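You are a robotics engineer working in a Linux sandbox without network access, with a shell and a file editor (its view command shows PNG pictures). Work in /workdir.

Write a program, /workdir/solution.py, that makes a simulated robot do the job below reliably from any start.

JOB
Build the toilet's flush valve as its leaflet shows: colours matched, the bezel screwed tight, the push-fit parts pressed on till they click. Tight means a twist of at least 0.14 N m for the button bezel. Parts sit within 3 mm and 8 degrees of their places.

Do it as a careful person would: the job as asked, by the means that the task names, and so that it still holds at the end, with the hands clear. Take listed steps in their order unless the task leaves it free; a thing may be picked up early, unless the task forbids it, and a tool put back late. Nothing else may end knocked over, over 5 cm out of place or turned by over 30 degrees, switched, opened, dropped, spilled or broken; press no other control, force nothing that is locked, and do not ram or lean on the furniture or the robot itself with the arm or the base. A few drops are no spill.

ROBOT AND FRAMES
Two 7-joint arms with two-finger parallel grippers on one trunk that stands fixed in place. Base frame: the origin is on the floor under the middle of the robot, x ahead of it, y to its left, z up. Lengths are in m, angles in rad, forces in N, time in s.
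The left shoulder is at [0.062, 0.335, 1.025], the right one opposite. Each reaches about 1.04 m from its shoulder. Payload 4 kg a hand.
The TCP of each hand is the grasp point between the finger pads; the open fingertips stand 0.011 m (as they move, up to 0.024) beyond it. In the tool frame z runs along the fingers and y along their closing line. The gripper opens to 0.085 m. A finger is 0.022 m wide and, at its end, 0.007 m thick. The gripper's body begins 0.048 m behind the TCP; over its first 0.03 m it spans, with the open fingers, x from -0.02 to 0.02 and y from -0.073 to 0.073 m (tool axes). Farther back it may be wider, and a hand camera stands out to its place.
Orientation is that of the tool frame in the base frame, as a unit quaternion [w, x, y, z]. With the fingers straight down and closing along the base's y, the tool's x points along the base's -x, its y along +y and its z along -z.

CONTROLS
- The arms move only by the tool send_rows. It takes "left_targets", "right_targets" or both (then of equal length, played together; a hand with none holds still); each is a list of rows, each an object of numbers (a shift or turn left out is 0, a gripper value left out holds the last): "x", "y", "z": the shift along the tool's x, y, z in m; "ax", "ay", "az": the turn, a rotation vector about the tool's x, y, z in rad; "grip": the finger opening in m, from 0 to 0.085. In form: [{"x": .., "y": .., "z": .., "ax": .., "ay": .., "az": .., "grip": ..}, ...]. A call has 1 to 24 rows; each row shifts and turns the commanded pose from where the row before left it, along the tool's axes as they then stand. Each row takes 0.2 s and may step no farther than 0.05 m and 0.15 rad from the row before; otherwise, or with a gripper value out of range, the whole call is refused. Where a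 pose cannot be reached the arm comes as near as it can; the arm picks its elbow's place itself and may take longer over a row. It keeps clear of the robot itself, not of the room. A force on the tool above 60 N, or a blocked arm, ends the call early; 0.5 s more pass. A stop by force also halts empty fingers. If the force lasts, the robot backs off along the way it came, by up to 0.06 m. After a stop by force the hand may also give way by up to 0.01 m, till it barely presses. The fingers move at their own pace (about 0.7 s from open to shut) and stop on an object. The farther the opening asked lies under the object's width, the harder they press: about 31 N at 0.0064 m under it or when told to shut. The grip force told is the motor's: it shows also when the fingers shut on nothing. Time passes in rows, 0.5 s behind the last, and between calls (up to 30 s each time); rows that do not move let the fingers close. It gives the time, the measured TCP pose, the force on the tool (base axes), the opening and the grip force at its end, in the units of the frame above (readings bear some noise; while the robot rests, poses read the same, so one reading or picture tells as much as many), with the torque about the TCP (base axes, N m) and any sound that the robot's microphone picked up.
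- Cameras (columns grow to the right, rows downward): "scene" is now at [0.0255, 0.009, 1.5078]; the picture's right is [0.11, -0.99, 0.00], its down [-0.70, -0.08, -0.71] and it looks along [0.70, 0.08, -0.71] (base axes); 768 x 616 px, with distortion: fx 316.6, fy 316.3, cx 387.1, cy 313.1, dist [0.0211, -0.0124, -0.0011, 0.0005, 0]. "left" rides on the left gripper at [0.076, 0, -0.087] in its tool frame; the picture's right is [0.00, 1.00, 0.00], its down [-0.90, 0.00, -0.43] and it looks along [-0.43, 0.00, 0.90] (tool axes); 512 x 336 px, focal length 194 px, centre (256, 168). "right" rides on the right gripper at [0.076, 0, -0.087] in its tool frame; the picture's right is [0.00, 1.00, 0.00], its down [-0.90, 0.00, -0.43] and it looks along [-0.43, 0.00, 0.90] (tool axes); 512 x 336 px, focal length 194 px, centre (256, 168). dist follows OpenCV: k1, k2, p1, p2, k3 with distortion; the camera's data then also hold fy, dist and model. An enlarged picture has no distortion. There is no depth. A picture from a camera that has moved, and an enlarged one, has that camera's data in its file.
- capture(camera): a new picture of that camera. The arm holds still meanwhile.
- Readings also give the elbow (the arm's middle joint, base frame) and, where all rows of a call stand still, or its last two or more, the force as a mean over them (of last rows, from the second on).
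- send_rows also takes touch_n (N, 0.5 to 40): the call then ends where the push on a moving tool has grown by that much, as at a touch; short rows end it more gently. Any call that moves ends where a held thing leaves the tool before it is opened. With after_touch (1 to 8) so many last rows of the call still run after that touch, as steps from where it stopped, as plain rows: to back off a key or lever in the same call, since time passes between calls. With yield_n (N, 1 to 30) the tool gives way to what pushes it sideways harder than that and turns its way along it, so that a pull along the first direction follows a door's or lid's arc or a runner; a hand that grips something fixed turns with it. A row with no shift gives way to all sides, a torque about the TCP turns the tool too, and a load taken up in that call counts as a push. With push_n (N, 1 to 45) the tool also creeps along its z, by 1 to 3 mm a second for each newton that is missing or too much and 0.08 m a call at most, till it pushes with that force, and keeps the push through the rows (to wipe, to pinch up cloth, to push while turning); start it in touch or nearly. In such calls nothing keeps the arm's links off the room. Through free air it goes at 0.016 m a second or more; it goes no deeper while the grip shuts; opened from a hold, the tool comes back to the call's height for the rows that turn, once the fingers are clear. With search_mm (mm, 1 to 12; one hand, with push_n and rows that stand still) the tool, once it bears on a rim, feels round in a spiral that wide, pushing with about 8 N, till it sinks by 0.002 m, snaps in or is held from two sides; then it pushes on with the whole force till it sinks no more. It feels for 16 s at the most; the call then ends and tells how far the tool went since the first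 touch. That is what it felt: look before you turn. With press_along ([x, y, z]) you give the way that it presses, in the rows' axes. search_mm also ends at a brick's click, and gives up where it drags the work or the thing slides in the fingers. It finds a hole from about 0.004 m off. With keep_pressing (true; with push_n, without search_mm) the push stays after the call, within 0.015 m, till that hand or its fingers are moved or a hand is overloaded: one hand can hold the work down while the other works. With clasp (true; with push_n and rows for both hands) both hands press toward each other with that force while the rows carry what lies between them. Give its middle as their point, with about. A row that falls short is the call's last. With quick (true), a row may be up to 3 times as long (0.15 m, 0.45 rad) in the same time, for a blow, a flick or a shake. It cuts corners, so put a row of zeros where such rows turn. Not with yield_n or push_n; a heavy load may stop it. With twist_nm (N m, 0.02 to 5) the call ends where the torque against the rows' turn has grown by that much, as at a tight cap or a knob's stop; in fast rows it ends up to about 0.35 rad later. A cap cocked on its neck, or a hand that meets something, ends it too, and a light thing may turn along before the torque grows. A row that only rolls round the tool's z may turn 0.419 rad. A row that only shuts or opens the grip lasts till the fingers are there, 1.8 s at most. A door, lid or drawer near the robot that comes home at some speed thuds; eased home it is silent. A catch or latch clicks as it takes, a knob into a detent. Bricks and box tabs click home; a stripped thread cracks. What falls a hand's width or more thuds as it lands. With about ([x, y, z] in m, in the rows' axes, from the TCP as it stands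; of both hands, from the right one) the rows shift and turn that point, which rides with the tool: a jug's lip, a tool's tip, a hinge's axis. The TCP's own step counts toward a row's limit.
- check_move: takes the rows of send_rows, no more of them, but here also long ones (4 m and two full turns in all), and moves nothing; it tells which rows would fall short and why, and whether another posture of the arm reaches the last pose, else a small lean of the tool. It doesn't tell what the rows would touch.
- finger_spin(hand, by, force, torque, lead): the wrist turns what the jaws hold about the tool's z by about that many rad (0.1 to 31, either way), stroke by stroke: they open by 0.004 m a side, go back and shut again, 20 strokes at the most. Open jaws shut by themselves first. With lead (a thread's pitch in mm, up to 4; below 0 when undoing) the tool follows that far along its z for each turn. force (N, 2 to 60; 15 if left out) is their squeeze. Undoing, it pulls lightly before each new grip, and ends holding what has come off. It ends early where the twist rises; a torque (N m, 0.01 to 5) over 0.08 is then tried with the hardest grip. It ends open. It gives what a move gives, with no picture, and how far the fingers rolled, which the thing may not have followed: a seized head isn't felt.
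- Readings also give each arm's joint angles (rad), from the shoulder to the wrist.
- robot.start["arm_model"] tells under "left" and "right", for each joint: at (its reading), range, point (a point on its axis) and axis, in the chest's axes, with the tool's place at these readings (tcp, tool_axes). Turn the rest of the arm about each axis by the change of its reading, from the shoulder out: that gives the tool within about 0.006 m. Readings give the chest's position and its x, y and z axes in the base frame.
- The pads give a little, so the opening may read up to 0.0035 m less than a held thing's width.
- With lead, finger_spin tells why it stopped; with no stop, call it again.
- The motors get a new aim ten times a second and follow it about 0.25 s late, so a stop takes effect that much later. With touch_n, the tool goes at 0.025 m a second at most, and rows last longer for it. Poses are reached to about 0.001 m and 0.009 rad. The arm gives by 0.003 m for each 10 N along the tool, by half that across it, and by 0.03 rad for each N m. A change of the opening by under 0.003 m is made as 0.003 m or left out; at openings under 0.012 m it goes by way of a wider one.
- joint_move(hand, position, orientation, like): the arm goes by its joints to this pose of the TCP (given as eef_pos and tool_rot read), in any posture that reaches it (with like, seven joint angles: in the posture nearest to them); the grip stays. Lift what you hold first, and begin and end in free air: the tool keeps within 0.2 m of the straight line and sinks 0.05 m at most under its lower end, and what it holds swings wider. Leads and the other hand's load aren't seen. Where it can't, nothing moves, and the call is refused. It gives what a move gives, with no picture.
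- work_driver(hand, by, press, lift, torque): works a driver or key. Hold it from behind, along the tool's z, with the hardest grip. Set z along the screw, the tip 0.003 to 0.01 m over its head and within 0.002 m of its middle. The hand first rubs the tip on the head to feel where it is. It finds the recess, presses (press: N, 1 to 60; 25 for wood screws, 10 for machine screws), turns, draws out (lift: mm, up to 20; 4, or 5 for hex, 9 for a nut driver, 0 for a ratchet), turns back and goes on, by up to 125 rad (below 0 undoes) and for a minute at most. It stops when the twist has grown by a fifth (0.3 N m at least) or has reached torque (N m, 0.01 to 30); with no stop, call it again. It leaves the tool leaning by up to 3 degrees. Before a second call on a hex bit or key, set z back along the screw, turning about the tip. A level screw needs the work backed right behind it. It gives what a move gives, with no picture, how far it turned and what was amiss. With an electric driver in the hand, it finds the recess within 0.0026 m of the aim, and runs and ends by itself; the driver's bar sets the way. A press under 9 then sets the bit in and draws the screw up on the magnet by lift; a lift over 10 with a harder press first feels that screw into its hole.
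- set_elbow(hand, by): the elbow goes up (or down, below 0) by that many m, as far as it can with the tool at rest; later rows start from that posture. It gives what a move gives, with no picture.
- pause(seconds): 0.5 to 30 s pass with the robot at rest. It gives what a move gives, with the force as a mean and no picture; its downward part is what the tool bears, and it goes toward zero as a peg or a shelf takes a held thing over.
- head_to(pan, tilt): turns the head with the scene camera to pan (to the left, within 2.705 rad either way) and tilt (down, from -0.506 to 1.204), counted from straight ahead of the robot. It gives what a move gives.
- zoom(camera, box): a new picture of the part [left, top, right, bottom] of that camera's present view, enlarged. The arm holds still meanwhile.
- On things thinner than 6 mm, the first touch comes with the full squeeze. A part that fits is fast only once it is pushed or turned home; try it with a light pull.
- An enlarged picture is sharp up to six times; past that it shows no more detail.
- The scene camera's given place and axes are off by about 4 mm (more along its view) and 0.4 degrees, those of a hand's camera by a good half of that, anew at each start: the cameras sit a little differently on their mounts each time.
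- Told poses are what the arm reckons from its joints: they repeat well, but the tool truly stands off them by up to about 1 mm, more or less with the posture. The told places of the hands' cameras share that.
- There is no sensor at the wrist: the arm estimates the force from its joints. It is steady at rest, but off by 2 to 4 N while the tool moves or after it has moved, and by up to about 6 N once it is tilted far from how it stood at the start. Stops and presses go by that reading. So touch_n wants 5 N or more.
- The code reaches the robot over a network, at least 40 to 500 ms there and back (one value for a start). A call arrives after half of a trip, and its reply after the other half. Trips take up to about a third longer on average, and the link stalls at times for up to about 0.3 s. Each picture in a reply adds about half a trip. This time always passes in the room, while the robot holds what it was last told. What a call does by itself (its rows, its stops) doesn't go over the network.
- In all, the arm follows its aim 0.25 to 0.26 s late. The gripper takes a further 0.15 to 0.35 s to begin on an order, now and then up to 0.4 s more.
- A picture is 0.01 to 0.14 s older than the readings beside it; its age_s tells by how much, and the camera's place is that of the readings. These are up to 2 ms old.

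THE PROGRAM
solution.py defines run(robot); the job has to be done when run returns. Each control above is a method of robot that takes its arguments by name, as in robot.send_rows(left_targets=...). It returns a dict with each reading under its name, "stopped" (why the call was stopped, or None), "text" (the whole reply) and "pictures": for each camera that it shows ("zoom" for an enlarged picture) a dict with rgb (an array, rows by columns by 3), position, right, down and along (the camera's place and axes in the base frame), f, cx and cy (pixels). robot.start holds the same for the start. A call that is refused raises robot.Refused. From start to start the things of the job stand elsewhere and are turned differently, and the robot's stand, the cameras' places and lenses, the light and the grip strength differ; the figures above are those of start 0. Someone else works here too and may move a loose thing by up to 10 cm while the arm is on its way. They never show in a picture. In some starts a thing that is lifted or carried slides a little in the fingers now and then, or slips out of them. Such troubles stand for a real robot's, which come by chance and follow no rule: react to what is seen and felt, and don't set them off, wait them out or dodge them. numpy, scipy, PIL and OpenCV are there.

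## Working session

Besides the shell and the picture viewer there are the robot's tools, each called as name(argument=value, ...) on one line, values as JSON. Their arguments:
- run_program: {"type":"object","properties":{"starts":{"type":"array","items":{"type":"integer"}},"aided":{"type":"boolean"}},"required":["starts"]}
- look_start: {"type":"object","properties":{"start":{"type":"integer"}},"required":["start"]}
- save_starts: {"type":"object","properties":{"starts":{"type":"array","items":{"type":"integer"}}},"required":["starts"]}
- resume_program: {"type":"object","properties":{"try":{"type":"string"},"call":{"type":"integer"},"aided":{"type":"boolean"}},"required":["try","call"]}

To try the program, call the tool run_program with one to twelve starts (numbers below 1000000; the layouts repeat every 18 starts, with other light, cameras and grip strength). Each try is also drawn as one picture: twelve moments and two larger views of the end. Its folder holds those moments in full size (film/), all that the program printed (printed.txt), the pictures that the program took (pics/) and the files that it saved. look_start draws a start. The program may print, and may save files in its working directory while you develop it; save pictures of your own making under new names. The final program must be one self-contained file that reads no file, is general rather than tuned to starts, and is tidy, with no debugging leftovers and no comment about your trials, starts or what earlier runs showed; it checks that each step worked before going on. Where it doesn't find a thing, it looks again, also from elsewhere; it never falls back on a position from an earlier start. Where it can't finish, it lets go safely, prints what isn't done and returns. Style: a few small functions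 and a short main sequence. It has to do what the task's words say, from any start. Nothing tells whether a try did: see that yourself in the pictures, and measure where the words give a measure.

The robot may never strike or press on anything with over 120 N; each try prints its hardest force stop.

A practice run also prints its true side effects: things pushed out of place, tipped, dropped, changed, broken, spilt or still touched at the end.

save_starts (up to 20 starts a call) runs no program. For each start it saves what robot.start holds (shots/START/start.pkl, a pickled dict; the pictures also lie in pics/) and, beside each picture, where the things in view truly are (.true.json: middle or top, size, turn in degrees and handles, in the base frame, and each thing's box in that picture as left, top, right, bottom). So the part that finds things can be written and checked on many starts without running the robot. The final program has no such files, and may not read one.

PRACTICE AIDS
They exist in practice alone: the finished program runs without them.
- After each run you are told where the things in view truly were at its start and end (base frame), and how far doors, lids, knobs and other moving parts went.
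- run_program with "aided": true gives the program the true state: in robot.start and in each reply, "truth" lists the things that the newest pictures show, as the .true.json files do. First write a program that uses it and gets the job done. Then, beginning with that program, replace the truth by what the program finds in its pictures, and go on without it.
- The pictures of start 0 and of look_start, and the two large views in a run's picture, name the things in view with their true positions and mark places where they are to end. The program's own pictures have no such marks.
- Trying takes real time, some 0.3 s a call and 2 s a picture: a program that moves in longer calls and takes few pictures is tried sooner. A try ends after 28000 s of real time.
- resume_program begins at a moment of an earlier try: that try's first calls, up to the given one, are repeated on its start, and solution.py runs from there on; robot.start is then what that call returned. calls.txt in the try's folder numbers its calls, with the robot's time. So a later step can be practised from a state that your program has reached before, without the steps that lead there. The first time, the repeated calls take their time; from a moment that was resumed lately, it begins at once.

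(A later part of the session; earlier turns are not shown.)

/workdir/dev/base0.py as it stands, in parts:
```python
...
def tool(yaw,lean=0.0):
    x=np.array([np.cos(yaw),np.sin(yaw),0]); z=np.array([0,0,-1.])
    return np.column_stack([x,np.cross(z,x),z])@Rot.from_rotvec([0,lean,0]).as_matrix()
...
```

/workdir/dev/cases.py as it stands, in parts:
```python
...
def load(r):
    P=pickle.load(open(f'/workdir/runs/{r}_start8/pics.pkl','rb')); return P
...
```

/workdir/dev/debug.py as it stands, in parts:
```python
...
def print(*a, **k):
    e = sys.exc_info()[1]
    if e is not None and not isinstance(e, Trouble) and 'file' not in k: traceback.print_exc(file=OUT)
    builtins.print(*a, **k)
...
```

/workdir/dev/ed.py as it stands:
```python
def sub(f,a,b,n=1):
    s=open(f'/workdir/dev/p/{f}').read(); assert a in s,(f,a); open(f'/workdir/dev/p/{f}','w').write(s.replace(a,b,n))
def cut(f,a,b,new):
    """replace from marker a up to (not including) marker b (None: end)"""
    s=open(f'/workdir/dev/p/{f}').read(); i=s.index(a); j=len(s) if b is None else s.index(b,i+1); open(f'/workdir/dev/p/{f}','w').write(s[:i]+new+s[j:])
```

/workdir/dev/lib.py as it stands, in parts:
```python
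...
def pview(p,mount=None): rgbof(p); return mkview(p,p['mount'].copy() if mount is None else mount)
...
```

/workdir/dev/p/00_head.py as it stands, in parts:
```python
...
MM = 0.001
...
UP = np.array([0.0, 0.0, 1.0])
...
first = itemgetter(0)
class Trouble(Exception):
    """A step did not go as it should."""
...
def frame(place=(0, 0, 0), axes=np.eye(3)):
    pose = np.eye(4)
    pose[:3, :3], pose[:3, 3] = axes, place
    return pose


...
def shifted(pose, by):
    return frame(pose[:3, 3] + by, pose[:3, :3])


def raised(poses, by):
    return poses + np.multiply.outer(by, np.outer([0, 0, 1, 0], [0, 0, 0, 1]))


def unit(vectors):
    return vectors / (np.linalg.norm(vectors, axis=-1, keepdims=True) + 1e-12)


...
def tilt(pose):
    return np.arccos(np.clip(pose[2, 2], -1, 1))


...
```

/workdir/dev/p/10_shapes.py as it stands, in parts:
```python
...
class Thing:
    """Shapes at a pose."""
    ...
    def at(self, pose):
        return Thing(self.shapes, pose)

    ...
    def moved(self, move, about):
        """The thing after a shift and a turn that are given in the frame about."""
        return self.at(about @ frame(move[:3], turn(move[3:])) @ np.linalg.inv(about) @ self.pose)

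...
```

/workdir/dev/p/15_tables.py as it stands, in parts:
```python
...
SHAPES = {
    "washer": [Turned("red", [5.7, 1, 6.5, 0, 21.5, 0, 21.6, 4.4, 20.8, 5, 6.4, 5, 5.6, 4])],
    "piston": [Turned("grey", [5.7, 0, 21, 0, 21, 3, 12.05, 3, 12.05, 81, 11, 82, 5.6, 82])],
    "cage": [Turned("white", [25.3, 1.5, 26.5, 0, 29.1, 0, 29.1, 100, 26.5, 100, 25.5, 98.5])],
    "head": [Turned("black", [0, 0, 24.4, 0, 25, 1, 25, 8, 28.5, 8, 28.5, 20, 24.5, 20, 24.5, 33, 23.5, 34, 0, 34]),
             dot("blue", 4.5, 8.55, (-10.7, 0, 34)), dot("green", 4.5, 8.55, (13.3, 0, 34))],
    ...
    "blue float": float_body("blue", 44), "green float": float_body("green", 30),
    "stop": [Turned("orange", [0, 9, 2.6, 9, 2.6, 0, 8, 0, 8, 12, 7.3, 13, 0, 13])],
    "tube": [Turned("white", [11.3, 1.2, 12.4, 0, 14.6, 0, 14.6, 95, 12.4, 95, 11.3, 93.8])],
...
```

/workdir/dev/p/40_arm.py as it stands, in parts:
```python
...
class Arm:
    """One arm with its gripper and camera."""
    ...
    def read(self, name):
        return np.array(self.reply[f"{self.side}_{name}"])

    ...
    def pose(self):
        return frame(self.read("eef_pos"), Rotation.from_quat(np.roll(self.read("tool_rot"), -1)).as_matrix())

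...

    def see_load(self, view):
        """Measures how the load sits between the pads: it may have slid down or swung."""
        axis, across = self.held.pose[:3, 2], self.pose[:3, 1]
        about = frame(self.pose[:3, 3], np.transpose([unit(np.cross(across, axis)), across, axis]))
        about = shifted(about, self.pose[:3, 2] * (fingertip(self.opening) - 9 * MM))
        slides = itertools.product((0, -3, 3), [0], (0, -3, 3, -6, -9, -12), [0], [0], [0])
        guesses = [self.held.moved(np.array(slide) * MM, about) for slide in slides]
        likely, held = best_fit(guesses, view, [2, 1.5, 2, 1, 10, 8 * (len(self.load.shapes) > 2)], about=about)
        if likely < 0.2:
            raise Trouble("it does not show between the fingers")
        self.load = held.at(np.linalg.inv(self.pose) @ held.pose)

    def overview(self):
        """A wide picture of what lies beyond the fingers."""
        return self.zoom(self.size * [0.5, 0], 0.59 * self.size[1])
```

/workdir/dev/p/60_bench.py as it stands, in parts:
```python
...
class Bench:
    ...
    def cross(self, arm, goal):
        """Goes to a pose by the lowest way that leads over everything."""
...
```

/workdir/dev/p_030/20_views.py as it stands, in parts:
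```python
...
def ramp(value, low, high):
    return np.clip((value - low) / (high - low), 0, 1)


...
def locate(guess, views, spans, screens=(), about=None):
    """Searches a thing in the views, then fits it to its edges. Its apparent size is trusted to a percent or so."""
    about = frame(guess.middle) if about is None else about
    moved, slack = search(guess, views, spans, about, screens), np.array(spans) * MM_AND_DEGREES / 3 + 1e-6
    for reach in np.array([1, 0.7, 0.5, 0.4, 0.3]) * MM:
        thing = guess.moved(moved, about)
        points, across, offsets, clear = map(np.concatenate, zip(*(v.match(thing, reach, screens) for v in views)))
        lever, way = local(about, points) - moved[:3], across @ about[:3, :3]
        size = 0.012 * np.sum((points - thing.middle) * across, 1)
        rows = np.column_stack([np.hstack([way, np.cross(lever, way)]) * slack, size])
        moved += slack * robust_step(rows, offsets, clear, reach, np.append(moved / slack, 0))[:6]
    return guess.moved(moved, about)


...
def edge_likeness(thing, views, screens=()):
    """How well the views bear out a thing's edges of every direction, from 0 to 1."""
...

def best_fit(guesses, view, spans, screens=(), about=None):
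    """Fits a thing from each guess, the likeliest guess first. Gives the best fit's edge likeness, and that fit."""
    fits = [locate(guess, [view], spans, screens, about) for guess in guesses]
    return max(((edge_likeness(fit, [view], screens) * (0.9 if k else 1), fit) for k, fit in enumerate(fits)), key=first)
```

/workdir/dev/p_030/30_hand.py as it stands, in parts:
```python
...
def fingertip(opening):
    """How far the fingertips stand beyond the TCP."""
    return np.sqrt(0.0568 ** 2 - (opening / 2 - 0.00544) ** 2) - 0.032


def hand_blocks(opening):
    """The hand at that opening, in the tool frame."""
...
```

```bash
cd /workdir; python - <<'E'
exec(open('/workdir/dev/ed.py').read())
sub('15_tables.py','[0, 9, 2.6, 9, 2.6, 0, 8, 0, 8, 12, 7.3, 13, 0, 13]','[0, 9, 2.6, 9, 2.6, 0.2, 7.85, 0.2, 7.85, 12.8, 0, 12.8]')
cut('20_views.py','def best_fit(',None,'''def best_fit(guesses, view, spans, screens=(), about=None):
    """Fits a thing from each guess, the likeliest guess first. Gives the best fit's edge likeness, and that fit."""
    fits = [locate(guess, [view], spans, screens, about) for guess in guesses]
    likely = np.array([edge_likeness(fit, [view], screens) for fit in fits])
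    aside = np.linalg.norm([(fit.middle - guesses[0].middle)[:2] for fit in fits], axis=1)
    best = np.argmax(likely * np.where(np.arange(len(fits)), 0.85, 1) * (1 - 0.4 * ramp(aside, MM, 2.5 * MM)))
    return likely[best], fits[best]
''')
cut('40_arm.py','    def see_load(','    def overview','''    def see_load(self, view):
        """Measures how the load sits between the pads: it may have slid or swung."""
        axis, across = self.held.pose[:3, 2], self.pose[:3, 1]
        about = frame(self.pose[:3, 3], np.transpose([unit(np.cross(across, axis)), across, axis]))
        about = shifted(about, self.pose[:3, 2] * (fingertip(self.opening) - 9 * MM))
        slides = [(0, z) for z in (0, 3, 6, -3, -6, -9, -12)] + [(x, z) for x in (-7, -3, 3, 7) for z in (0, -4)]
        guesses = [self.held.moved(np.array([x, 0, z, 0, 0, 0]) * MM, about) for x, z in slides]
        pads = Thing(hand_blocks(self.opening - 2 * MM)[0:14:7], self.pose)
        likely, held = best_fit(guesses, view, [2, 2, 1.5, 1, 12, 8 * (len(self.load.shapes) > 2)], [pads], about)
        if likely < 0.15:
            raise Trouble("it does not show between the fingers")
        self.load = held.at(np.linalg.inv(self.pose) @ held.pose)

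''')
sub('20_views.py','size = 0.012 *','size = 0.02 *')
sub('20_views.py','trusted to a percent or so','trusted to two percent')
E
cat > /tmp/t8.py <<'E'
exec(open('/workdir/dev/lib.py').read())
import collections
C=[c for c in pickle.load(open('/tmp/loads.pkl','rb')) if c['n']==2]; up=float(sys.argv[1]); by=collections.defaultdict(list)
_b=best_fit
def best_fit(*a):
    global L; r=_b(*a); L=r[0]; return r
for c in C:
    p=c['p']; v=pview(p); tool=p['tool']; a=Arm.__new__(Arm); a.side='x'
    a.reply={'x_eef_pos':tool[:3,3],'x_tool_rot':np.roll(Rotation.from_matrix(tool[:3,:3]).as_quat(),1),'x_width':p['width']}
    a.load=Thing(SHAPES[c['k']],np.linalg.inv(tool)@raised(tool@c['grip'],up*MM))
    try: a.see_load(v)
    except Trouble: print('fail',c['run'],c['i'],c['k']); continue
    y=tool[:3,1]; A=np.transpose([unit(np.cross(y,UP)),y,UP])
    by[c['k']].append([*((a.held.pose-tool@c['grip'])[:3,3]@A*1e3),np.degrees(tilt(a.held.pose))-c['tilt'],L])
for k,R in by.items():
    R=np.array(R); print(f"{k:13} like {R[:,4].min():.2f}/{np.median(R[:,4]):.2f} dx {np.sort(abs(R[:,0]))[-3:].round(1)} dy {abs(R[:,1]).max():.1f} dz {R[:,2].min():.1f} {R[:,2].max():.1f} tilt {abs(R[:,3]).max():.1f}")
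E
(OMP_NUM_THREADS=1 python /tmp/t8.py 0 > /tmp/o0 & OMP_NUM_THREADS=1 python /tmp/t8.py 7 > /tmp/o1; wait); cat /tmp/o0; echo; cat /tmp/o1
```

```text
washer        like 0.52/0.62 dx [0.8 0.8 1.4] dy 1.2 dz -3.0 0.4 tilt 2.3
piston        like 0.56/0.67 dx [0.6 0.6 0.7] dy 0.9 dz -2.6 0.1 tilt 0.4
cage          like 0.46/0.61 dx [0.6 0.7 1.9] dy 1.1 dz -0.0 0.1 tilt 1.3
head          like 0.54/0.63 dx [1.  1.3 1.3] dy 1.2 dz -0.2 0.6 tilt 1.6
bezel         like 0.54/0.59 dx [0.7 0.9 1. ] dy 2.3 dz -0.3 0.2 tilt 1.7
blue rod      like 0.39/0.52 dx [0.2 0.5 2.7] dy 1.9 dz -0.1 6.5 tilt 5.6
green rod     like 0.38/0.46 dx [0.5 0.8 1.1] dy 0.9 dz -3.1 0.1 tilt 2.8
large button  like 0.51/0.64 dx [0.1 0.7 0.7] dy 0.8 dz -4.1 0.1 tilt 5.0
small button  like 0.61/0.66 dx [0.3 0.7 2.8] dy 0.7 dz -0.4 0.4 tilt 1.7
blue float    like 0.69/0.77 dx [0.1 0.1 2.1] dy 0.9 dz -0.1 0.2 tilt 0.4
green float   like 0.62/0.70 dx [0.2 0.6 0.9] dy 0.5 dz 0.0 0.3 tilt 0.7
stop          like 0.45/0.61 dx [0.5 0.6 0.7] dy 1.5 dz -0.1 0.0 tilt 2.0
tube          like 0.64/0.71 dx [0.2 0.2] dy 0.2 dz -0.0 -0.0 tilt 0.6
funnel        like 0.45/0.62 dx [0.4 0.8] dy 1.2 dz -0.1 0.2 tilt 0.6

washer        like 0.51/0.60 dx [0.8 0.9 1. ] dy 1.2 dz -1.9 1.2 tilt 2.8
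piston        like 0.54/0.68 dx [0.5 0.5 0.6] dy 1.0 dz -2.1 1.1 tilt 0.4
cage          like 0.42/0.62 dx [0.5 0.5 0.5] dy 1.0 dz -2.0 1.1 tilt 0.4
head          like 0.56/0.66 dx [1.  1.1 1.4] dy 1.2 dz 0.6 1.3 tilt 1.0
bezel         like 0.47/0.57 dx [1.3 1.5 2. ] dy 2.3 dz -1.5 1.1 tilt 6.1
blue rod      like 0.38/0.54 dx [0.7 2.6 2.6] dy 1.8 dz -1.9 7.6 tilt 6.3
green rod     like 0.39/0.49 dx [1.4 2.1 2.2] dy 0.7 dz -2.0 13.0 tilt 7.9
large button  like 0.49/0.64 dx [0.2 0.9 1.5] dy 0.8 dz -2.0 7.1 tilt 1.4
small button  like 0.56/0.66 dx [0.5 0.8 2.3] dy 0.7 dz -2.3 6.9 tilt 1.8
blue float    like 0.67/0.73 dx [0.3 0.3 1.9] dy 0.9 dz 0.9 1.2 tilt 0.5
green float   like 0.67/0.70 dx [0.3 0.4 0.9] dy 0.5 dz 0.4 1.0 tilt 0.7
stop          like 0.50/0.60 dx [1.1 1.2 1.5] dy 1.5 dz -1.9 1.0 tilt 2.0
tube          like 0.47/0.60 dx [0.1 0.4] dy 0.2 dz -1.9 0.9 tilt 0.6
funnel        like 0.47/0.66 dx [0.9 1. ] dy 1.2 dz -0.5 0.9 tilt 0.6
```

```bash
cd /workdir; wc -l dev/p/*.py; cat dev/p/00_head.py dev/p/10_shapes.py
```

```text
   80 dev/p/00_head.py
  166 dev/p/10_shapes.py
   96 dev/p/15_tables.py
  221 dev/p/20_views.py
  105 dev/p/25_survey.py
   36 dev/p/27_find.py
   61 dev/p/30_hand.py
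  189 dev/p/40_arm.py
  105 dev/p/50_terrain.py
  167 dev/p/60_bench.py
  359 dev/p/70_steps.py
 1585 total
"""Builds the toilet's flush valve on its jig, in the order of the leaflet.

Every part is a turned shape. It is found by matching its edges in the hand cameras' pictures,
taken with a grip that is planned clear of its surroundings, lined up on the jig by eye, pressed
home by force and then looked at again. Lengths are in m, except in the shape tables (mm).
"""
import itertools
import re
from contextlib import suppress
from dataclasses import dataclass
from functools import cache, cached_property, lru_cache, partial
from operator import itemgetter

import cv2
import numpy as np
from scipy.spatial.transform import Rotation

MM = 0.001
MM_AND_DEGREES = np.repeat([MM, np.pi / 180], 3)
UP = np.array([0.0, 0.0, 1.0])
PLAY = 6 * MM  # how much wider than a part the fingers open
first = itemgetter(0)


class Trouble(Exception):
    """A step did not go as it should."""


# ------------------------------------------------------------------------------------ geometry

def frame(place=(0, 0, 0), axes=np.eye(3)):
    pose = np.eye(4)
    pose[:3, :3], pose[:3, 3] = axes, place
    return pose


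def turn(vector):
    return Rotation.from_rotvec(vector).as_matrix()


def carry(pose, points):
    return np.asarray(points) @ pose[:3, :3].T + pose[:3, 3]


def local(pose, points):
    return (np.asarray(points) - pose[:3, 3]) @ pose[:3, :3]


def shifted(pose, by):
    return frame(pose[:3, 3] + by, pose[:3, :3])


def raised(poses, by):
    return poses + np.multiply.outer(by, np.outer([0, 0, 1, 0], [0, 0, 0, 1]))


def unit(vectors):
    return vectors / (np.linalg.norm(vectors, axis=-1, keepdims=True) + 1e-12)


def wrap(angle):
    return (angle + np.pi) % (2 * np.pi) - np.pi


def heading(vector):
    return np.arctan2(vector[..., 1], vector[..., 0])


def tilt(pose):
    return np.arccos(np.clip(pose[2, 2], -1, 1))


def aim(yaw, lean, roll=0.0):
    """Tool axes: fingers down, camera side toward yaw, then leant so that the camera side rises."""
    return turn([0, 0, yaw]) @ turn([roll, 0, 0]) @ turn([0, -lean, 0]) @ np.diag([1.0, -1, -1])


def aim_angles(axes):
    yaw, roll, pitch = Rotation.from_matrix(axes @ np.diag([1.0, -1, -1])).as_euler("ZXY")
    return np.array([yaw, -pitch, roll])


# -------------------------------------------------------------------------------------- shapes

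def ring(radius, height, angles):
    return np.stack(np.broadcast_arrays(radius * np.cos(angles), radius * np.sin(angles), height), -1)


def round_angles(radius, gap, least=12):
    return np.linspace(0, 2 * np.pi, max(least, int(2 * np.pi * radius / gap)), endpoint=False)


class Turned:
    """A body of revolution; its profile runs anticlockwise in (radius, height)."""

    def __init__(self, colour, profile, at=(0, 0, 0)):
        self.colour = colour
        self.start = np.reshape(profile, (-1, 2)) * MM
        self.run = np.roll(self.start, -1, 0) - self.start
        self.normal = unit(self.run[:, ::-1] * [1, -1])
        self.at, self.skin = np.array(at) * MM, cache(self.skin)

    def placed(self, pose):
        """The shape, without its colour, as it stands on an upright thing at that pose."""
        return Turned(None, self.start / MM, carry(pose, self.at) / MM)

    def edges(self, eye):
        """Points on its rims and silhouettes, with the edge's direction and the way out."""
        eye, found = eye - self.at, []
        for (r, z), run, normal, before in zip(self.start, self.run, self.normal, np.roll(self.normal, 1, 0)):
            if r > 0 and normal @ before < 0.95:
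                far = np.linalg.norm(eye - z * UP)
                angles = round_angles(r, min(3.5 * MM, np.clip(r / 8, 0.007 * far, 0.02 * far)), 20)
                found.append((ring(r, z, angles), ring(1, 0, angles + np.pi / 2),
                              ring(*unit(normal + before), angles)))
            if normal[0] > 0.3 and run[1] > 3 * MM:
                swing = (r + normal[1] / normal[0] * (z - eye[2])) / (np.hypot(*eye[:2]) + 1e-9)
                count = int(run[1] / (3 * MM))
                share = (np.arange(count) + 0.5) / count
                for side in (-1, 1) if abs(swing) < 1 else ():
                    angles = np.full(count, heading(eye) + side * np.arccos(swing))
                    found.append((ring(r + share * run[0], z + share * run[1], angles),
                                  ring(*unit(run), angles), ring(*normal, angles)))
        points, along, out = map(np.concatenate, zip(*found))
        return points + self.at, along, out

    def skin(self, gap):
        """Points all over its surface, with the way out."""
        found = []
        for start, run, normal in zip(self.start, self.run, self.normal):
            count = int(np.linalg.norm(run) / gap) + 1
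            for r, z in start + np.outer(np.arange(count) + 0.5, run) / count:
                if r > 0:
                    angles = round_angles(r, gap, 6)
                    found.append((ring(r, z, angles), ring(*normal, angles)))
        points, out = map(np.concatenate, zip(*found))
        return points + self.at, out

    def hides(self, points, eye):
        x, y, z = (points - self.at).T[:, :, None]
        ray = (eye - points).T[:, :, None]
        (r, height), (widen, rise) = self.start.T, self.run.T
        t0, t1 = (height - z) / (ray[2] + 1e-9), rise / (ray[2] + 1e-9)
        x, y = x + t0 * ray[0], y + t0 * ray[1]
        a = t1 ** 2 * (ray[0] ** 2 + ray[1] ** 2) - widen ** 2 + 1e-18
        b = t1 * (x * ray[0] + y * ray[1]) - r * widen
        square = b * b - a * (x * x + y * y - r * r)
        share = (-b + np.sqrt(np.abs(square)) * np.array([-1, 1])[:, None, None]) / a
        return ((square > 0) & (share >= 0) & (share <= 1) & (t0 + share * t1 > 0)).any((0, 2))


class Block:
    """A box between two corners. It hides things and is in the way, but gives no edges to match."""

    def __init__(self, colour, low, high):
        self.colour, self.low, self.high = colour, np.array(low) * MM, np.array(high) * MM
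        self.skin = cache(self.skin)

    def edges(self, eye):
        return np.zeros((3, 0, 3))

    def skin(self, gap):
        ticks = (np.linspace(low, high, int((high - low) / gap) + 2) for low, high in zip(self.low, self.high))
        points = np.reshape(np.meshgrid(*ticks), (3, -1)).T
        out = 1.0 * (points == self.high) - (points == self.low)
        return points[out.any(1)], unit(out[out.any(1)])

    def holds(self, points):
        return ((points > self.low) & (points < self.high)).all(-1)

    def hides(self, points, eye):
        ray = eye - points + 1e-12
        one, other = (self.low - points) / ray, (self.high - points) / ray
        enter, leave = np.minimum(one, other).max(1), np.maximum(one, other).min(1)
        return (enter < leave) & (leave > 0) & (enter < 0.9)


class Rim(Block):
    """A thin wall that gives the edges of its top."""

    def edges(self, eye):
        points, out = self.skin(8 * MM)
        keep = (out[:, 2] > 0) & (np.count_nonzero(out, axis=1) == 2)
        return points[keep], unit(np.cross(UP, out[keep])), out[keep]


@dataclass
class Thing:
    """Shapes at a pose."""
    shapes: list
    pose: np.ndarray

    def at(self, pose):
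        return Thing(self.shapes, pose)

    @cached_property
    def middle(self):
        return self.cloud(8 * MM).mean(0)

    def moved(self, move, about):
        """The thing after a shift and a turn that are given in the frame about."""
        return self.at(about @ frame(move[:3], turn(move[3:])) @ np.linalg.inv(about) @ self.pose)

    def flipped(self):
        """The same thing, end over end."""
        length = local(self.pose, self.cloud())[:, 2].max()
        return self.at(self.pose @ frame(UP * length, turn([0, np.pi, 0])))

    def apart(self, other):
        """How far this thing's middle or ends lie from the other's."""
        return np.linalg.norm(self.cloud(20 * MM) - other.cloud(20 * MM), axis=1).max()

    def hides(self, points, eye):
        points, eye = local(self.pose, points), local(self.pose, eye)
        return np.any([shape.hides(points, eye) for shape in self.shapes], 0)

    def shows(self, points, out, eye, screens):
        points = points + 0.3 * MM * out
        return ~np.any([thing.hides(points, eye) for thing in (self, *screens)], 0)

    def edges(self, eye, screens=()):
        found = [shape.edges(local(self.pose, eye)) for shape in self.shapes]
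        points, along, out = (np.concatenate(each) @ self.pose[:3, :3].T for each in zip(*found))
        points += self.pose[:3, 3]
        seen = self.shows(points, out, eye, screens)
        return points[seen], along[seen]

    def patches(self, eye, gap, screens=()):
        """Visible surface points that face the eye, by colour."""
        found = {}
        for shape in self.shapes:
            if shape.colour:
                points, out = shape.skin(gap)
                points, out = carry(self.pose, points), out @ self.pose[:3, :3].T
                facing = np.sum(out * unit(eye - points), 1) > 0.35
                points, out = points[facing], out[facing]
                found.setdefault(shape.colour, []).append(points[self.shows(points, out, eye, screens)])
        return {colour: np.concatenate(each) for colour, each in found.items() if sum(map(len, each))}

    def outlines(self, margin):
        """For each shape, points round it at that margin."""
        skins = (shape.skin(6 * MM) for shape in self.shapes)
        return [carry(self.pose, points + margin * out) for points, out in skins]

    def cloud(self, gap=4 * MM):
        return carry(self.pose, np.concatenate([shape.skin(gap)[0] for shape in self.shapes]))
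```

```bash
cd /workdir; cat dev/p/15_tables.py dev/p/20_views.py
```

```text
def dot(colour, inner, outer, at):
    return Turned(colour, [inner, 0, outer, 0, outer, 0.01, inner, 0.01], at)


def tray(colour, *pegs):
    """A tray with pegs, each as (x, y, radius, top)."""
    return [Block(colour, (-96, -126, 0), (96, 126, 4)),
            *(Rim(None, (x, -130, 0), (x + 3.5, 130, 13.5)) for x in (-100, 96.5)),
            *(Rim(None, (-100, y, 0), (100, y + 3.5, 13.5)) for y in (-130, 126.5)),
            *(Turned(None, [0, 4, r, 4, r, top, 0, top], (x, y, 0)) for x, y, r, top in pegs)]


def guide_rod(colour, y):
    return Turned(colour, [0, 30, 2.8, 30, 2.85, 88, 2.3, 88, 2.2, 96.7, 0, 97], (-70, y, 0))


def push_rod(colour):
    return [Turned(colour, [0, 0, 2, 0, 2.8, 0.8, 2.8, 28, 6, 28, 6, 38.8, 4.8, 40, 0, 40])]


def button(colour, r, mark):
    return [Turned(None, [0, 12, 6.3, 12, 6.3, 0, r, 0, r, 19, r - 1, 20, 0, 20]), dot(colour, 0, mark, (0, 0, 20))]


def float_body(colour, h):
    return [Turned(colour, [3.8, 1.2, 5, 0, 16, 0, 18, 2, 18, h - 2, 16, h, 5, h, 3.8, h - 1.2])]


JIG = [Turned("white", [0, 14, 40.3, 14, 40.3, 21.4, 36, 23, 36.1, 30.2, 25, 30.2, 25, 36.4, 22.8, 36.5, 23.1, 30,
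                        5.1, 30, 5.1, 78.5, 3, 80, 0, 80]),
       Turned("white", [7.7, 14, 18, 14, 18, 29.7, 11, 30.2, 11, 45.4, 7.7, 46], (80, 0, 0)),
       guide_rod("blue", 28), guide_rod("green", -28),
       Block("white", (-88, -46, 14), (-52, 46, 30)), Block("white", (-52, -12, 14), (64, 12, 26)),
       Block("tan", (-115, -70, 0), (115, 70, 14))]
TRAYS = [tray("blue", (50, -85, 10.5, 24), (-50, -85, 12, 13)),
         tray("grey", (60, 90, 7.5, 22), (55, -30, 6.5, 28), (55, -90, 6.5, 28))]
SHAPES = {
    "washer": [Turned("red", [5.7, 1, 6.5, 0, 21.5, 0, 21.6, 4.4, 20.8, 5, 6.4, 5, 5.6, 4])],
    "piston": [Turned("grey", [5.7, 0, 21, 0, 21, 3, 12.05, 3, 12.05, 81, 11, 82, 5.6, 82])],
    "cage": [Turned("white", [25.3, 1.5, 26.5, 0, 29.1, 0, 29.1, 100, 26.5, 100, 25.5, 98.5])],
    "head": [Turned("black", [0, 0, 24.4, 0, 25, 1, 25, 8, 28.5, 8, 28.5, 20, 24.5, 20, 24.5, 33, 23.5, 34, 0, 34]),
             dot("blue", 4.5, 8.55, (-10.7, 0, 34)), dot("green", 4.5, 8.55, (13.3, 0, 34))],
    "bezel": [Turned(None, [25, 0, 29.05, 0, 29.05, 16.8, 27.55, 18, 25.35, 18, 24.8, 17.4])],
    "blue rod": push_rod("blue"), "green rod": push_rod("green"),
    "large button": button("blue", 12.5, 5.6), "small button": button("green", 9, 4.1),
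    "blue float": float_body("blue", 44), "green float": float_body("green", 30),
    "stop": [Turned("orange", [0, 9, 2.6, 9, 2.6, 0.2, 7.85, 0.2, 7.85, 12.8, 0, 12.8])],
    "tube": [Turned("white", [11.3, 1.2, 12.4, 0, 14.6, 0, 14.6, 95, 12.4, 95, 11.3, 93.8])],
    "funnel": [Turned("yellow", [8, 0, 11, 0, 11, 10, 15, 10, 21, 25, 21, 36, 18.4, 36, 18.4, 25, 8, 13])],
}
CAGE_WINDOWS = [Turned(None, [28.6, -0.3, 29.1, 0, 28.6, 0.3], (0, 0, edge)) for edge in (12, 37.5)]
GRIPS = {  # bands to hold a part by, the best first: bottom, top, width
    "washer": [(0, 5, 42)], "piston": [(30, 82, 23.4)], "cage": [(40, 100, 57)], "head": [(8, 20, 57)],
    "bezel": [(0, 18, 57)], "blue rod": [(28, 39, 12), (12, 28, 5.6)], "green rod": [(28, 39, 12), (12, 28, 5.6)],
    "large button": [(0, 19, 25)], "small button": [(0, 19, 18)], "blue float": [(2, 42, 36)],
    "green float": [(2, 28, 36)], "stop": [(0, 12, 16)], "tube": [(0, 95, 28)], "funnel": [(25, 36, 42)],
}
EITHER_WAY_UP = {"washer", "blue float", "green float", "tube"}


@dataclass(frozen=True)
class Step:
    """A step of the leaflet (mm, N). The part meets what it goes onto at mouth over its seat."""
    part: str
    onto: str
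    seat: tuple
    mouth: float
    slides: float = 0    # from this far over its seat it slides home by itself
    click: float = 0     # the most that a push fit is pressed with
    fingers: float = 0   # how far apart the fingers press on its top

    @property
    def name(self):
        return self.part if self.part != "stop" else f"stop of the {'blue' if self.seat[1] > 0 else 'green'} float"


STEPS = [Step("washer", "jig", (0, 0, 30), 50, slides=20, fingers=24),
         Step("piston", "jig", (0, 0, 35), 45, slides=10, fingers=10),
         Step("cage", "jig", (0, 0, 30), 6.5, click=40, fingers=46),
         Step("head", "cage", (0, 0, 92), 8, click=38),
         Step("bezel", "head", (0, 0, 20), 14, fingers=46),
         Step("blue rod", "head", (-10.7, 0, 6), 28, slides=20),
         Step("green rod", "head", (13.3, 0, 6), 28, slides=20),
         Step("large button", "blue rod", (0, 0, 28), 12, click=22),
         Step("small button", "green rod", (0, 0, 28), 12, click=22),
         Step("blue float", "jig", (-70, 28, 30), 67, slides=50, fingers=18),
         Step("green float", "jig", (-70, -28, 30), 67, slides=50, fingers=18),
         Step("stop", "jig", (-70, 28, 88), 9, click=30),
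         Step("stop", "jig", (-70, -28, 88), 9, click=30),
         Step("tube", "jig", (80, 0, 30), 16, click=34, fingers=20),
         Step("funnel", "tube", (0, 0, 85), 10, click=34, fingers=33)]
PITCH, THREAD = 2 * MM, 6 * MM  # of the bezel
HEAD_LEAD = np.radians(6)       # the head goes on this far anticlockwise; the tight bezel takes it back
HEAD_LIMIT = np.radians(7)      # how far the head may end off its heading


# ------------------------------------------------------------------------------------ pictures

HUES = {"red": (2, 14, 0.5), "orange": (24, 10, 0.7), "tan": (34, 9, 0.35), "yellow": (45, 10, 0.65),
        "green": (118, 40, 0.27), "blue": (225, 20, 0.35)}


def ramp(value, low, high):
    return np.clip((value - low) / (high - low), 0, 1)


def disc(radius):
    return cv2.getStructuringElement(cv2.MORPH_ELLIPSE, (int(2 * radius + 1),) * 2)


def grain(slopes):
    """Each pixel's edge as a complex number: twice its normal's angle, of length 1 on a clear edge."""
    strength = cv2.dilate(np.sum(np.abs(slopes) ** 2, -1), np.ones((3, 3)))
    return (np.sum(slopes ** 2, -1) / (strength + 0.015 ** 2)).astype(np.complex64)[..., None].view(np.float32)


def grain_weights(directions):
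    """Factors that make the grain of edges along these directions real and positive."""
    return -np.exp(-2j * heading(directions)).astype(np.complex64)


class View:
    """A hand camera's picture. Its mount is the camera's offset from its told place."""

    def __init__(self, picture, mount, hand):
        axes = Rotation.from_matrix(np.transpose([picture[k] for k in ("right", "down", "along")]))
        self.told, self.mount, self.hand = frame(picture["position"], axes.as_matrix()), mount, hand
        self.lens = np.array([[picture["f"], 0, picture["cx"] - 0.5], [0, picture["f"], picture["cy"] - 0.5],
                              [0, 0, 1]])
        rgb = cv2.GaussianBlur(picture["rgb"].astype(np.float32) / 255, (0, 0), 0.7)
        self.image, self.size = np.sqrt(rgb + 0.01), np.array(rgb.shape[1::-1])

    @property
    def pose(self):
        return self.told @ self.mount

    @property
    def eye(self):
        return self.pose[:3, 3]

    def pixels(self, points):
        points = local(self.pose, points) @ self.lens.T
        return (points[..., :2] / np.maximum(points[..., 2:], 1e-3)).astype(np.float32)

    def holds(self, points, margin=3):
        pixels = self.pixels(points)
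        return ((pixels > margin) & (pixels < self.size - margin)).all(-1)

    def sample(self, image, points):
        return cv2.remap(image, self.pixels(points), None, cv2.INTER_LINEAR, borderMode=cv2.BORDER_REPLICATE)

    def slopes(self):
        return [cv2.Sobel(self.image, cv2.CV_32F, *way, scale=0.125) for way in ((1, 0), (0, 1))]

    @cached_property
    def grain(self):
        across, down = self.slopes()
        return grain(across + 1j * down)

    def level_grain(self):
        """The grain as it lies on a level plane, in the base's axes."""
        across, down = self.slopes()
        u, v = np.meshgrid(*((np.arange(n) - c) / self.lens[0, 0] for n, c in zip(self.size, self.lens[:2, 2])))
        right, below, ahead = self.pose[0, :3] + 1j * self.pose[1, :3]
        return grain(across * (right - u * ahead)[..., None] + down * (below - v * ahead)[..., None])

    def clear(self, screens):
        """1 where neither the hand nor one of the screens is in the picture."""
        mask = np.ones(self.size[::-1], np.float32)
        for thing in (self.hand, *screens):
            for points in thing.outlines(4 * MM):
                if local(self.pose, points)[:, 2].min() > 0.01:
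                    cv2.fillConvexPoly(mask, cv2.convexHull(self.pixels(points).astype(int)), 0)
        return mask

    def colour(self, name, points=None):
        """How much each pixel, or each of these points, looks like that colour, from 0 to 1."""
        shades = self.image if points is None else self.sample(self.image, points[None])
        hue, saturation, value = cv2.split(cv2.cvtColor(shades ** 2, cv2.COLOR_RGB2HSV))
        if name == "black":
            return ramp(value, 0.6, 0.35) * ramp(saturation * value, 0.16, 0.08)
        if name in ("white", "grey"):
            return ramp(saturation, 0.45, 0.3) * ramp(value, *((0.15, 0.4) if name == "white" else (0.05, 0.15)))
        middle, width, least = HUES[name]
        off = np.abs((hue - middle + 180) % 360 - 180)
        return ramp(off, width * 1.3, width * 0.7) * ramp(saturation, least - 0.1, least + 0.05)

    def ways(self, points, along):
        return grain_weights(self.pixels(points + MM * along) - self.pixels(points))

    def support(self, thing, moves, about, blur, screens):
        """How well the picture's edges agree with the thing's, for each of many small moves of it."""
        points, along = thing.edges(self.eye, (self.hand, *screens))
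        keep = np.flatnonzero(self.holds(points))
        if not len(keep):
            return np.zeros(len(moves))
        points, along = (each[keep[::len(keep) // 250 + 1]] for each in (points, along))
        blur = max(blur * self.lens[0, 0] / local(self.pose, points)[:, 2].mean(), 0.3)
        moved = carry(about, local(about, points) @ turn(-moves[:, 3:]) + moves[:, None, :3])
        found = self.sample(cv2.GaussianBlur(self.grain, (0, 0), blur), moved).view(np.complex64)[..., 0]
        return (found @ self.ways(points, along)).real

    def match(self, thing, reach, screens=()):
        """For each visible edge point: the way across the edge, how far off the picture has it, how clearly."""
        points, along = thing.edges(self.eye, (self.hand, *screens))
        across = np.cross(along, unit(points - self.eye))
        keep = self.holds(points) & (np.linalg.norm(across, axis=1) > 0.15)
        points, across = points[keep], unit(across[keep])
        if not len(points):
            return points, across, np.zeros(0), np.zeros(0)
        pixel = local(self.pose, points)[:, 2] / self.lens[0, 0]
        along = np.cross(across, unit(points - self.eye))
        width = max(reach / pixel.mean(), 1.2)
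        steps = np.arange(-np.ceil(2 * width) - 3, np.ceil(2 * width) + 4) / 2
        lines = points[:, None] + steps[:, None] * (across * pixel[:, None])[:, None]
        shades = sum(self.sample(self.image, lines + (k * along * pixel[:, None])[:, None]) for k in (-2, 0, 2)) / 3
        slope = np.linalg.norm(shades[:, 2:] - shades[:, :-2], axis=2)
        left, peak, right = slope[:, :-2], slope[:, 1:-1], slope[:, 2:]
        offsets = steps[2:-2] + np.clip((right - left) / (4 * (2 * peak - left - right) + 1e-9), -0.25, 0.25)
        clear = ((peak >= left) & (peak >= right)) * peak ** 2 / (peak ** 2 + 0.02 ** 2)
        found = self.sample(self.grain, lines[:, 2:-2]).view(np.complex64)[..., 0]
        clear *= np.exp(-(offsets / width) ** 2) * ramp(np.cos(np.angle(found * self.ways(points, along)[:, None])), 0, 0.9)
        best = np.arange(len(points)), clear.argmax(1)
        return points, across, offsets[best] * pixel, clear[best]


def search(guess, views, spans, about, screens=()):
    """Tries shifts (mm) and turns (degrees) of a thing up to spans; gives the one that agrees best."""
    cloud, moved = local(about, guess.cloud(8 * MM)), np.zeros(6)
    scale = np.array([1, 1, 1, *(np.linalg.norm(np.cross(cloud, axis), axis=1).max() for axis in np.eye(3))])
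    spans = np.array(spans) * MM_AND_DEGREES * scale + 1e-9
    while spans.max() > 0.7 * MM:
        step = max(spans.max() / 12, 0.3 * MM)
        while np.prod(2 * (spans // step) + 1) > 2500:
            step *= 1.1
        moves = step * np.array(list(itertools.product(*(np.arange(-n, n + 1) for n in spans // step))))
        thing, pivot = guess.moved(moved, about), about @ frame(moved[:3])
        scores = sum(view.support(thing, moves / scale, pivot, step / 2, screens) for view in views)
        moved += moves[np.argmax(scores * (1 - 0.1 * np.sum((moves / spans) ** 2, 1)))] / scale
        spans = np.minimum(spans, min(2.2 * step, 0.6 * spans.max()))
    return moved


def locate(guess, views, spans, screens=(), about=None):
    """Searches a thing in the views, then fits it to its edges. Its apparent size is trusted to two percent."""
    about = frame(guess.middle) if about is None else about
    moved, slack = search(guess, views, spans, about, screens), np.array(spans) * MM_AND_DEGREES / 3 + 1e-6
    for reach in np.array([1, 0.7, 0.5, 0.4, 0.3]) * MM:
        thing = guess.moved(moved, about)
        points, across, offsets, clear = map(np.concatenate, zip(*(v.match(thing, reach, screens) for v in views)))
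        lever, way = local(about, points) - moved[:3], across @ about[:3, :3]
        size = 0.02 * np.sum((points - thing.middle) * across, 1)
        rows = np.column_stack([np.hstack([way, np.cross(lever, way)]) * slack, size])
        moved += slack * robust_step(rows, offsets, clear, reach, np.append(moved / slack, 0))[:6]
    return guess.moved(moved, about)


def calibrate(guess, views):
    """Fits a standing thing and, with it, the mount of the one camera that took the views."""
    slack = np.tile(MM_AND_DEGREES, 2) * [5, 5, 5, 0.05, 0.05, 3, 3, 3, 3, 0.35, 0.35, 0.35]
    moved, thing, about = np.zeros(12), guess, frame(guess.middle)
    for span, reach in (12, 2), (6, 1.3), (0, 1), (0, 0.7), (0, 0.5), (0, 0.4):
        found = []
        for view in views:
            seen, axes = thing.moved(search(thing, [view], [span, span, 0, 0, 0, span / 2], about), about), view.pose[:3, :3]
            points, across, offsets, clear = view.match(seen, reach * MM)
            offsets += np.sum(across * (points - carry(thing.pose, local(seen.pose, points))), 1)
            rows = np.hstack([across, np.cross(points - thing.middle, across),
                              -across @ axes, -np.cross(points - view.eye, across) @ axes])
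            found.append((rows * slack, offsets, clear))
        moved += slack * robust_step(*map(np.concatenate, zip(*found)), reach * MM, moved / slack)
        thing, views[0].mount[:] = guess.moved(moved[:6], about), frame(moved[6:9], turn(moved[9:]))
    return thing


def robust_step(rows, offsets, clear, reach, moved):
    """Least squares that discounts stray matches and holds each unknown near zero."""
    step = np.zeros(rows.shape[1])
    for _ in range(3):
        weights = clear / (reach ** 2 + (2 * (offsets - rows @ step)) ** 2)
        step = np.linalg.solve((rows.T * weights) @ rows + np.eye(len(step)), (rows.T * weights) @ offsets - moved)
    return step


def edge_likeness(thing, views, screens=()):
    """How well the views bear out a thing's edges of every direction, from 0 to 1."""
    clear, ways = [], []
    for view in views:
        points, across, _, found = view.match(thing, 0.4 * MM, screens)
        clear.extend(found)
        ways.extend(view.ways(points, across))
    weights = np.maximum(np.outer(np.exp(2j * np.pi * np.arange(6) / 6), ways).real, 0) ** 2
    shares = weights @ clear / (weights.sum(1) + 1)
    return (shares.mean() + shares.min()) / 2


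def likeness(thing, views, screens=()):
    """How well the views bear out a thing's edges and colours, from 0 to 1."""
    colours = {}
    for view in views:
        for name, points in thing.patches(view.eye, 4 * MM, (view.hand, *screens)).items():
            points = points[view.holds(points)]
            if len(points):
                colours.setdefault(name, []).extend(view.colour(name, points)[0])
    shares = [ramp(np.mean(each), -0.1, 0.5) for each in colours.values()]
    return edge_likeness(thing, views, screens) * min([1, *shares])


def best_fit(guesses, view, spans, screens=(), about=None):
    """Fits a thing from each guess, the likeliest guess first. Gives the best fit's edge likeness, and that fit."""
    fits = [locate(guess, [view], spans, screens, about) for guess in guesses]
    likely = np.array([edge_likeness(fit, [view], screens) for fit in fits])
    aside = np.linalg.norm([(fit.middle - guesses[0].middle)[:2] for fit in fits], axis=1)
    best = np.argmax(likely * np.where(np.arange(len(fits)), 0.85, 1) * (1 - 0.4 * ramp(aside, MM, 2.5 * MM)))
    return likely[best], fits[best]
```

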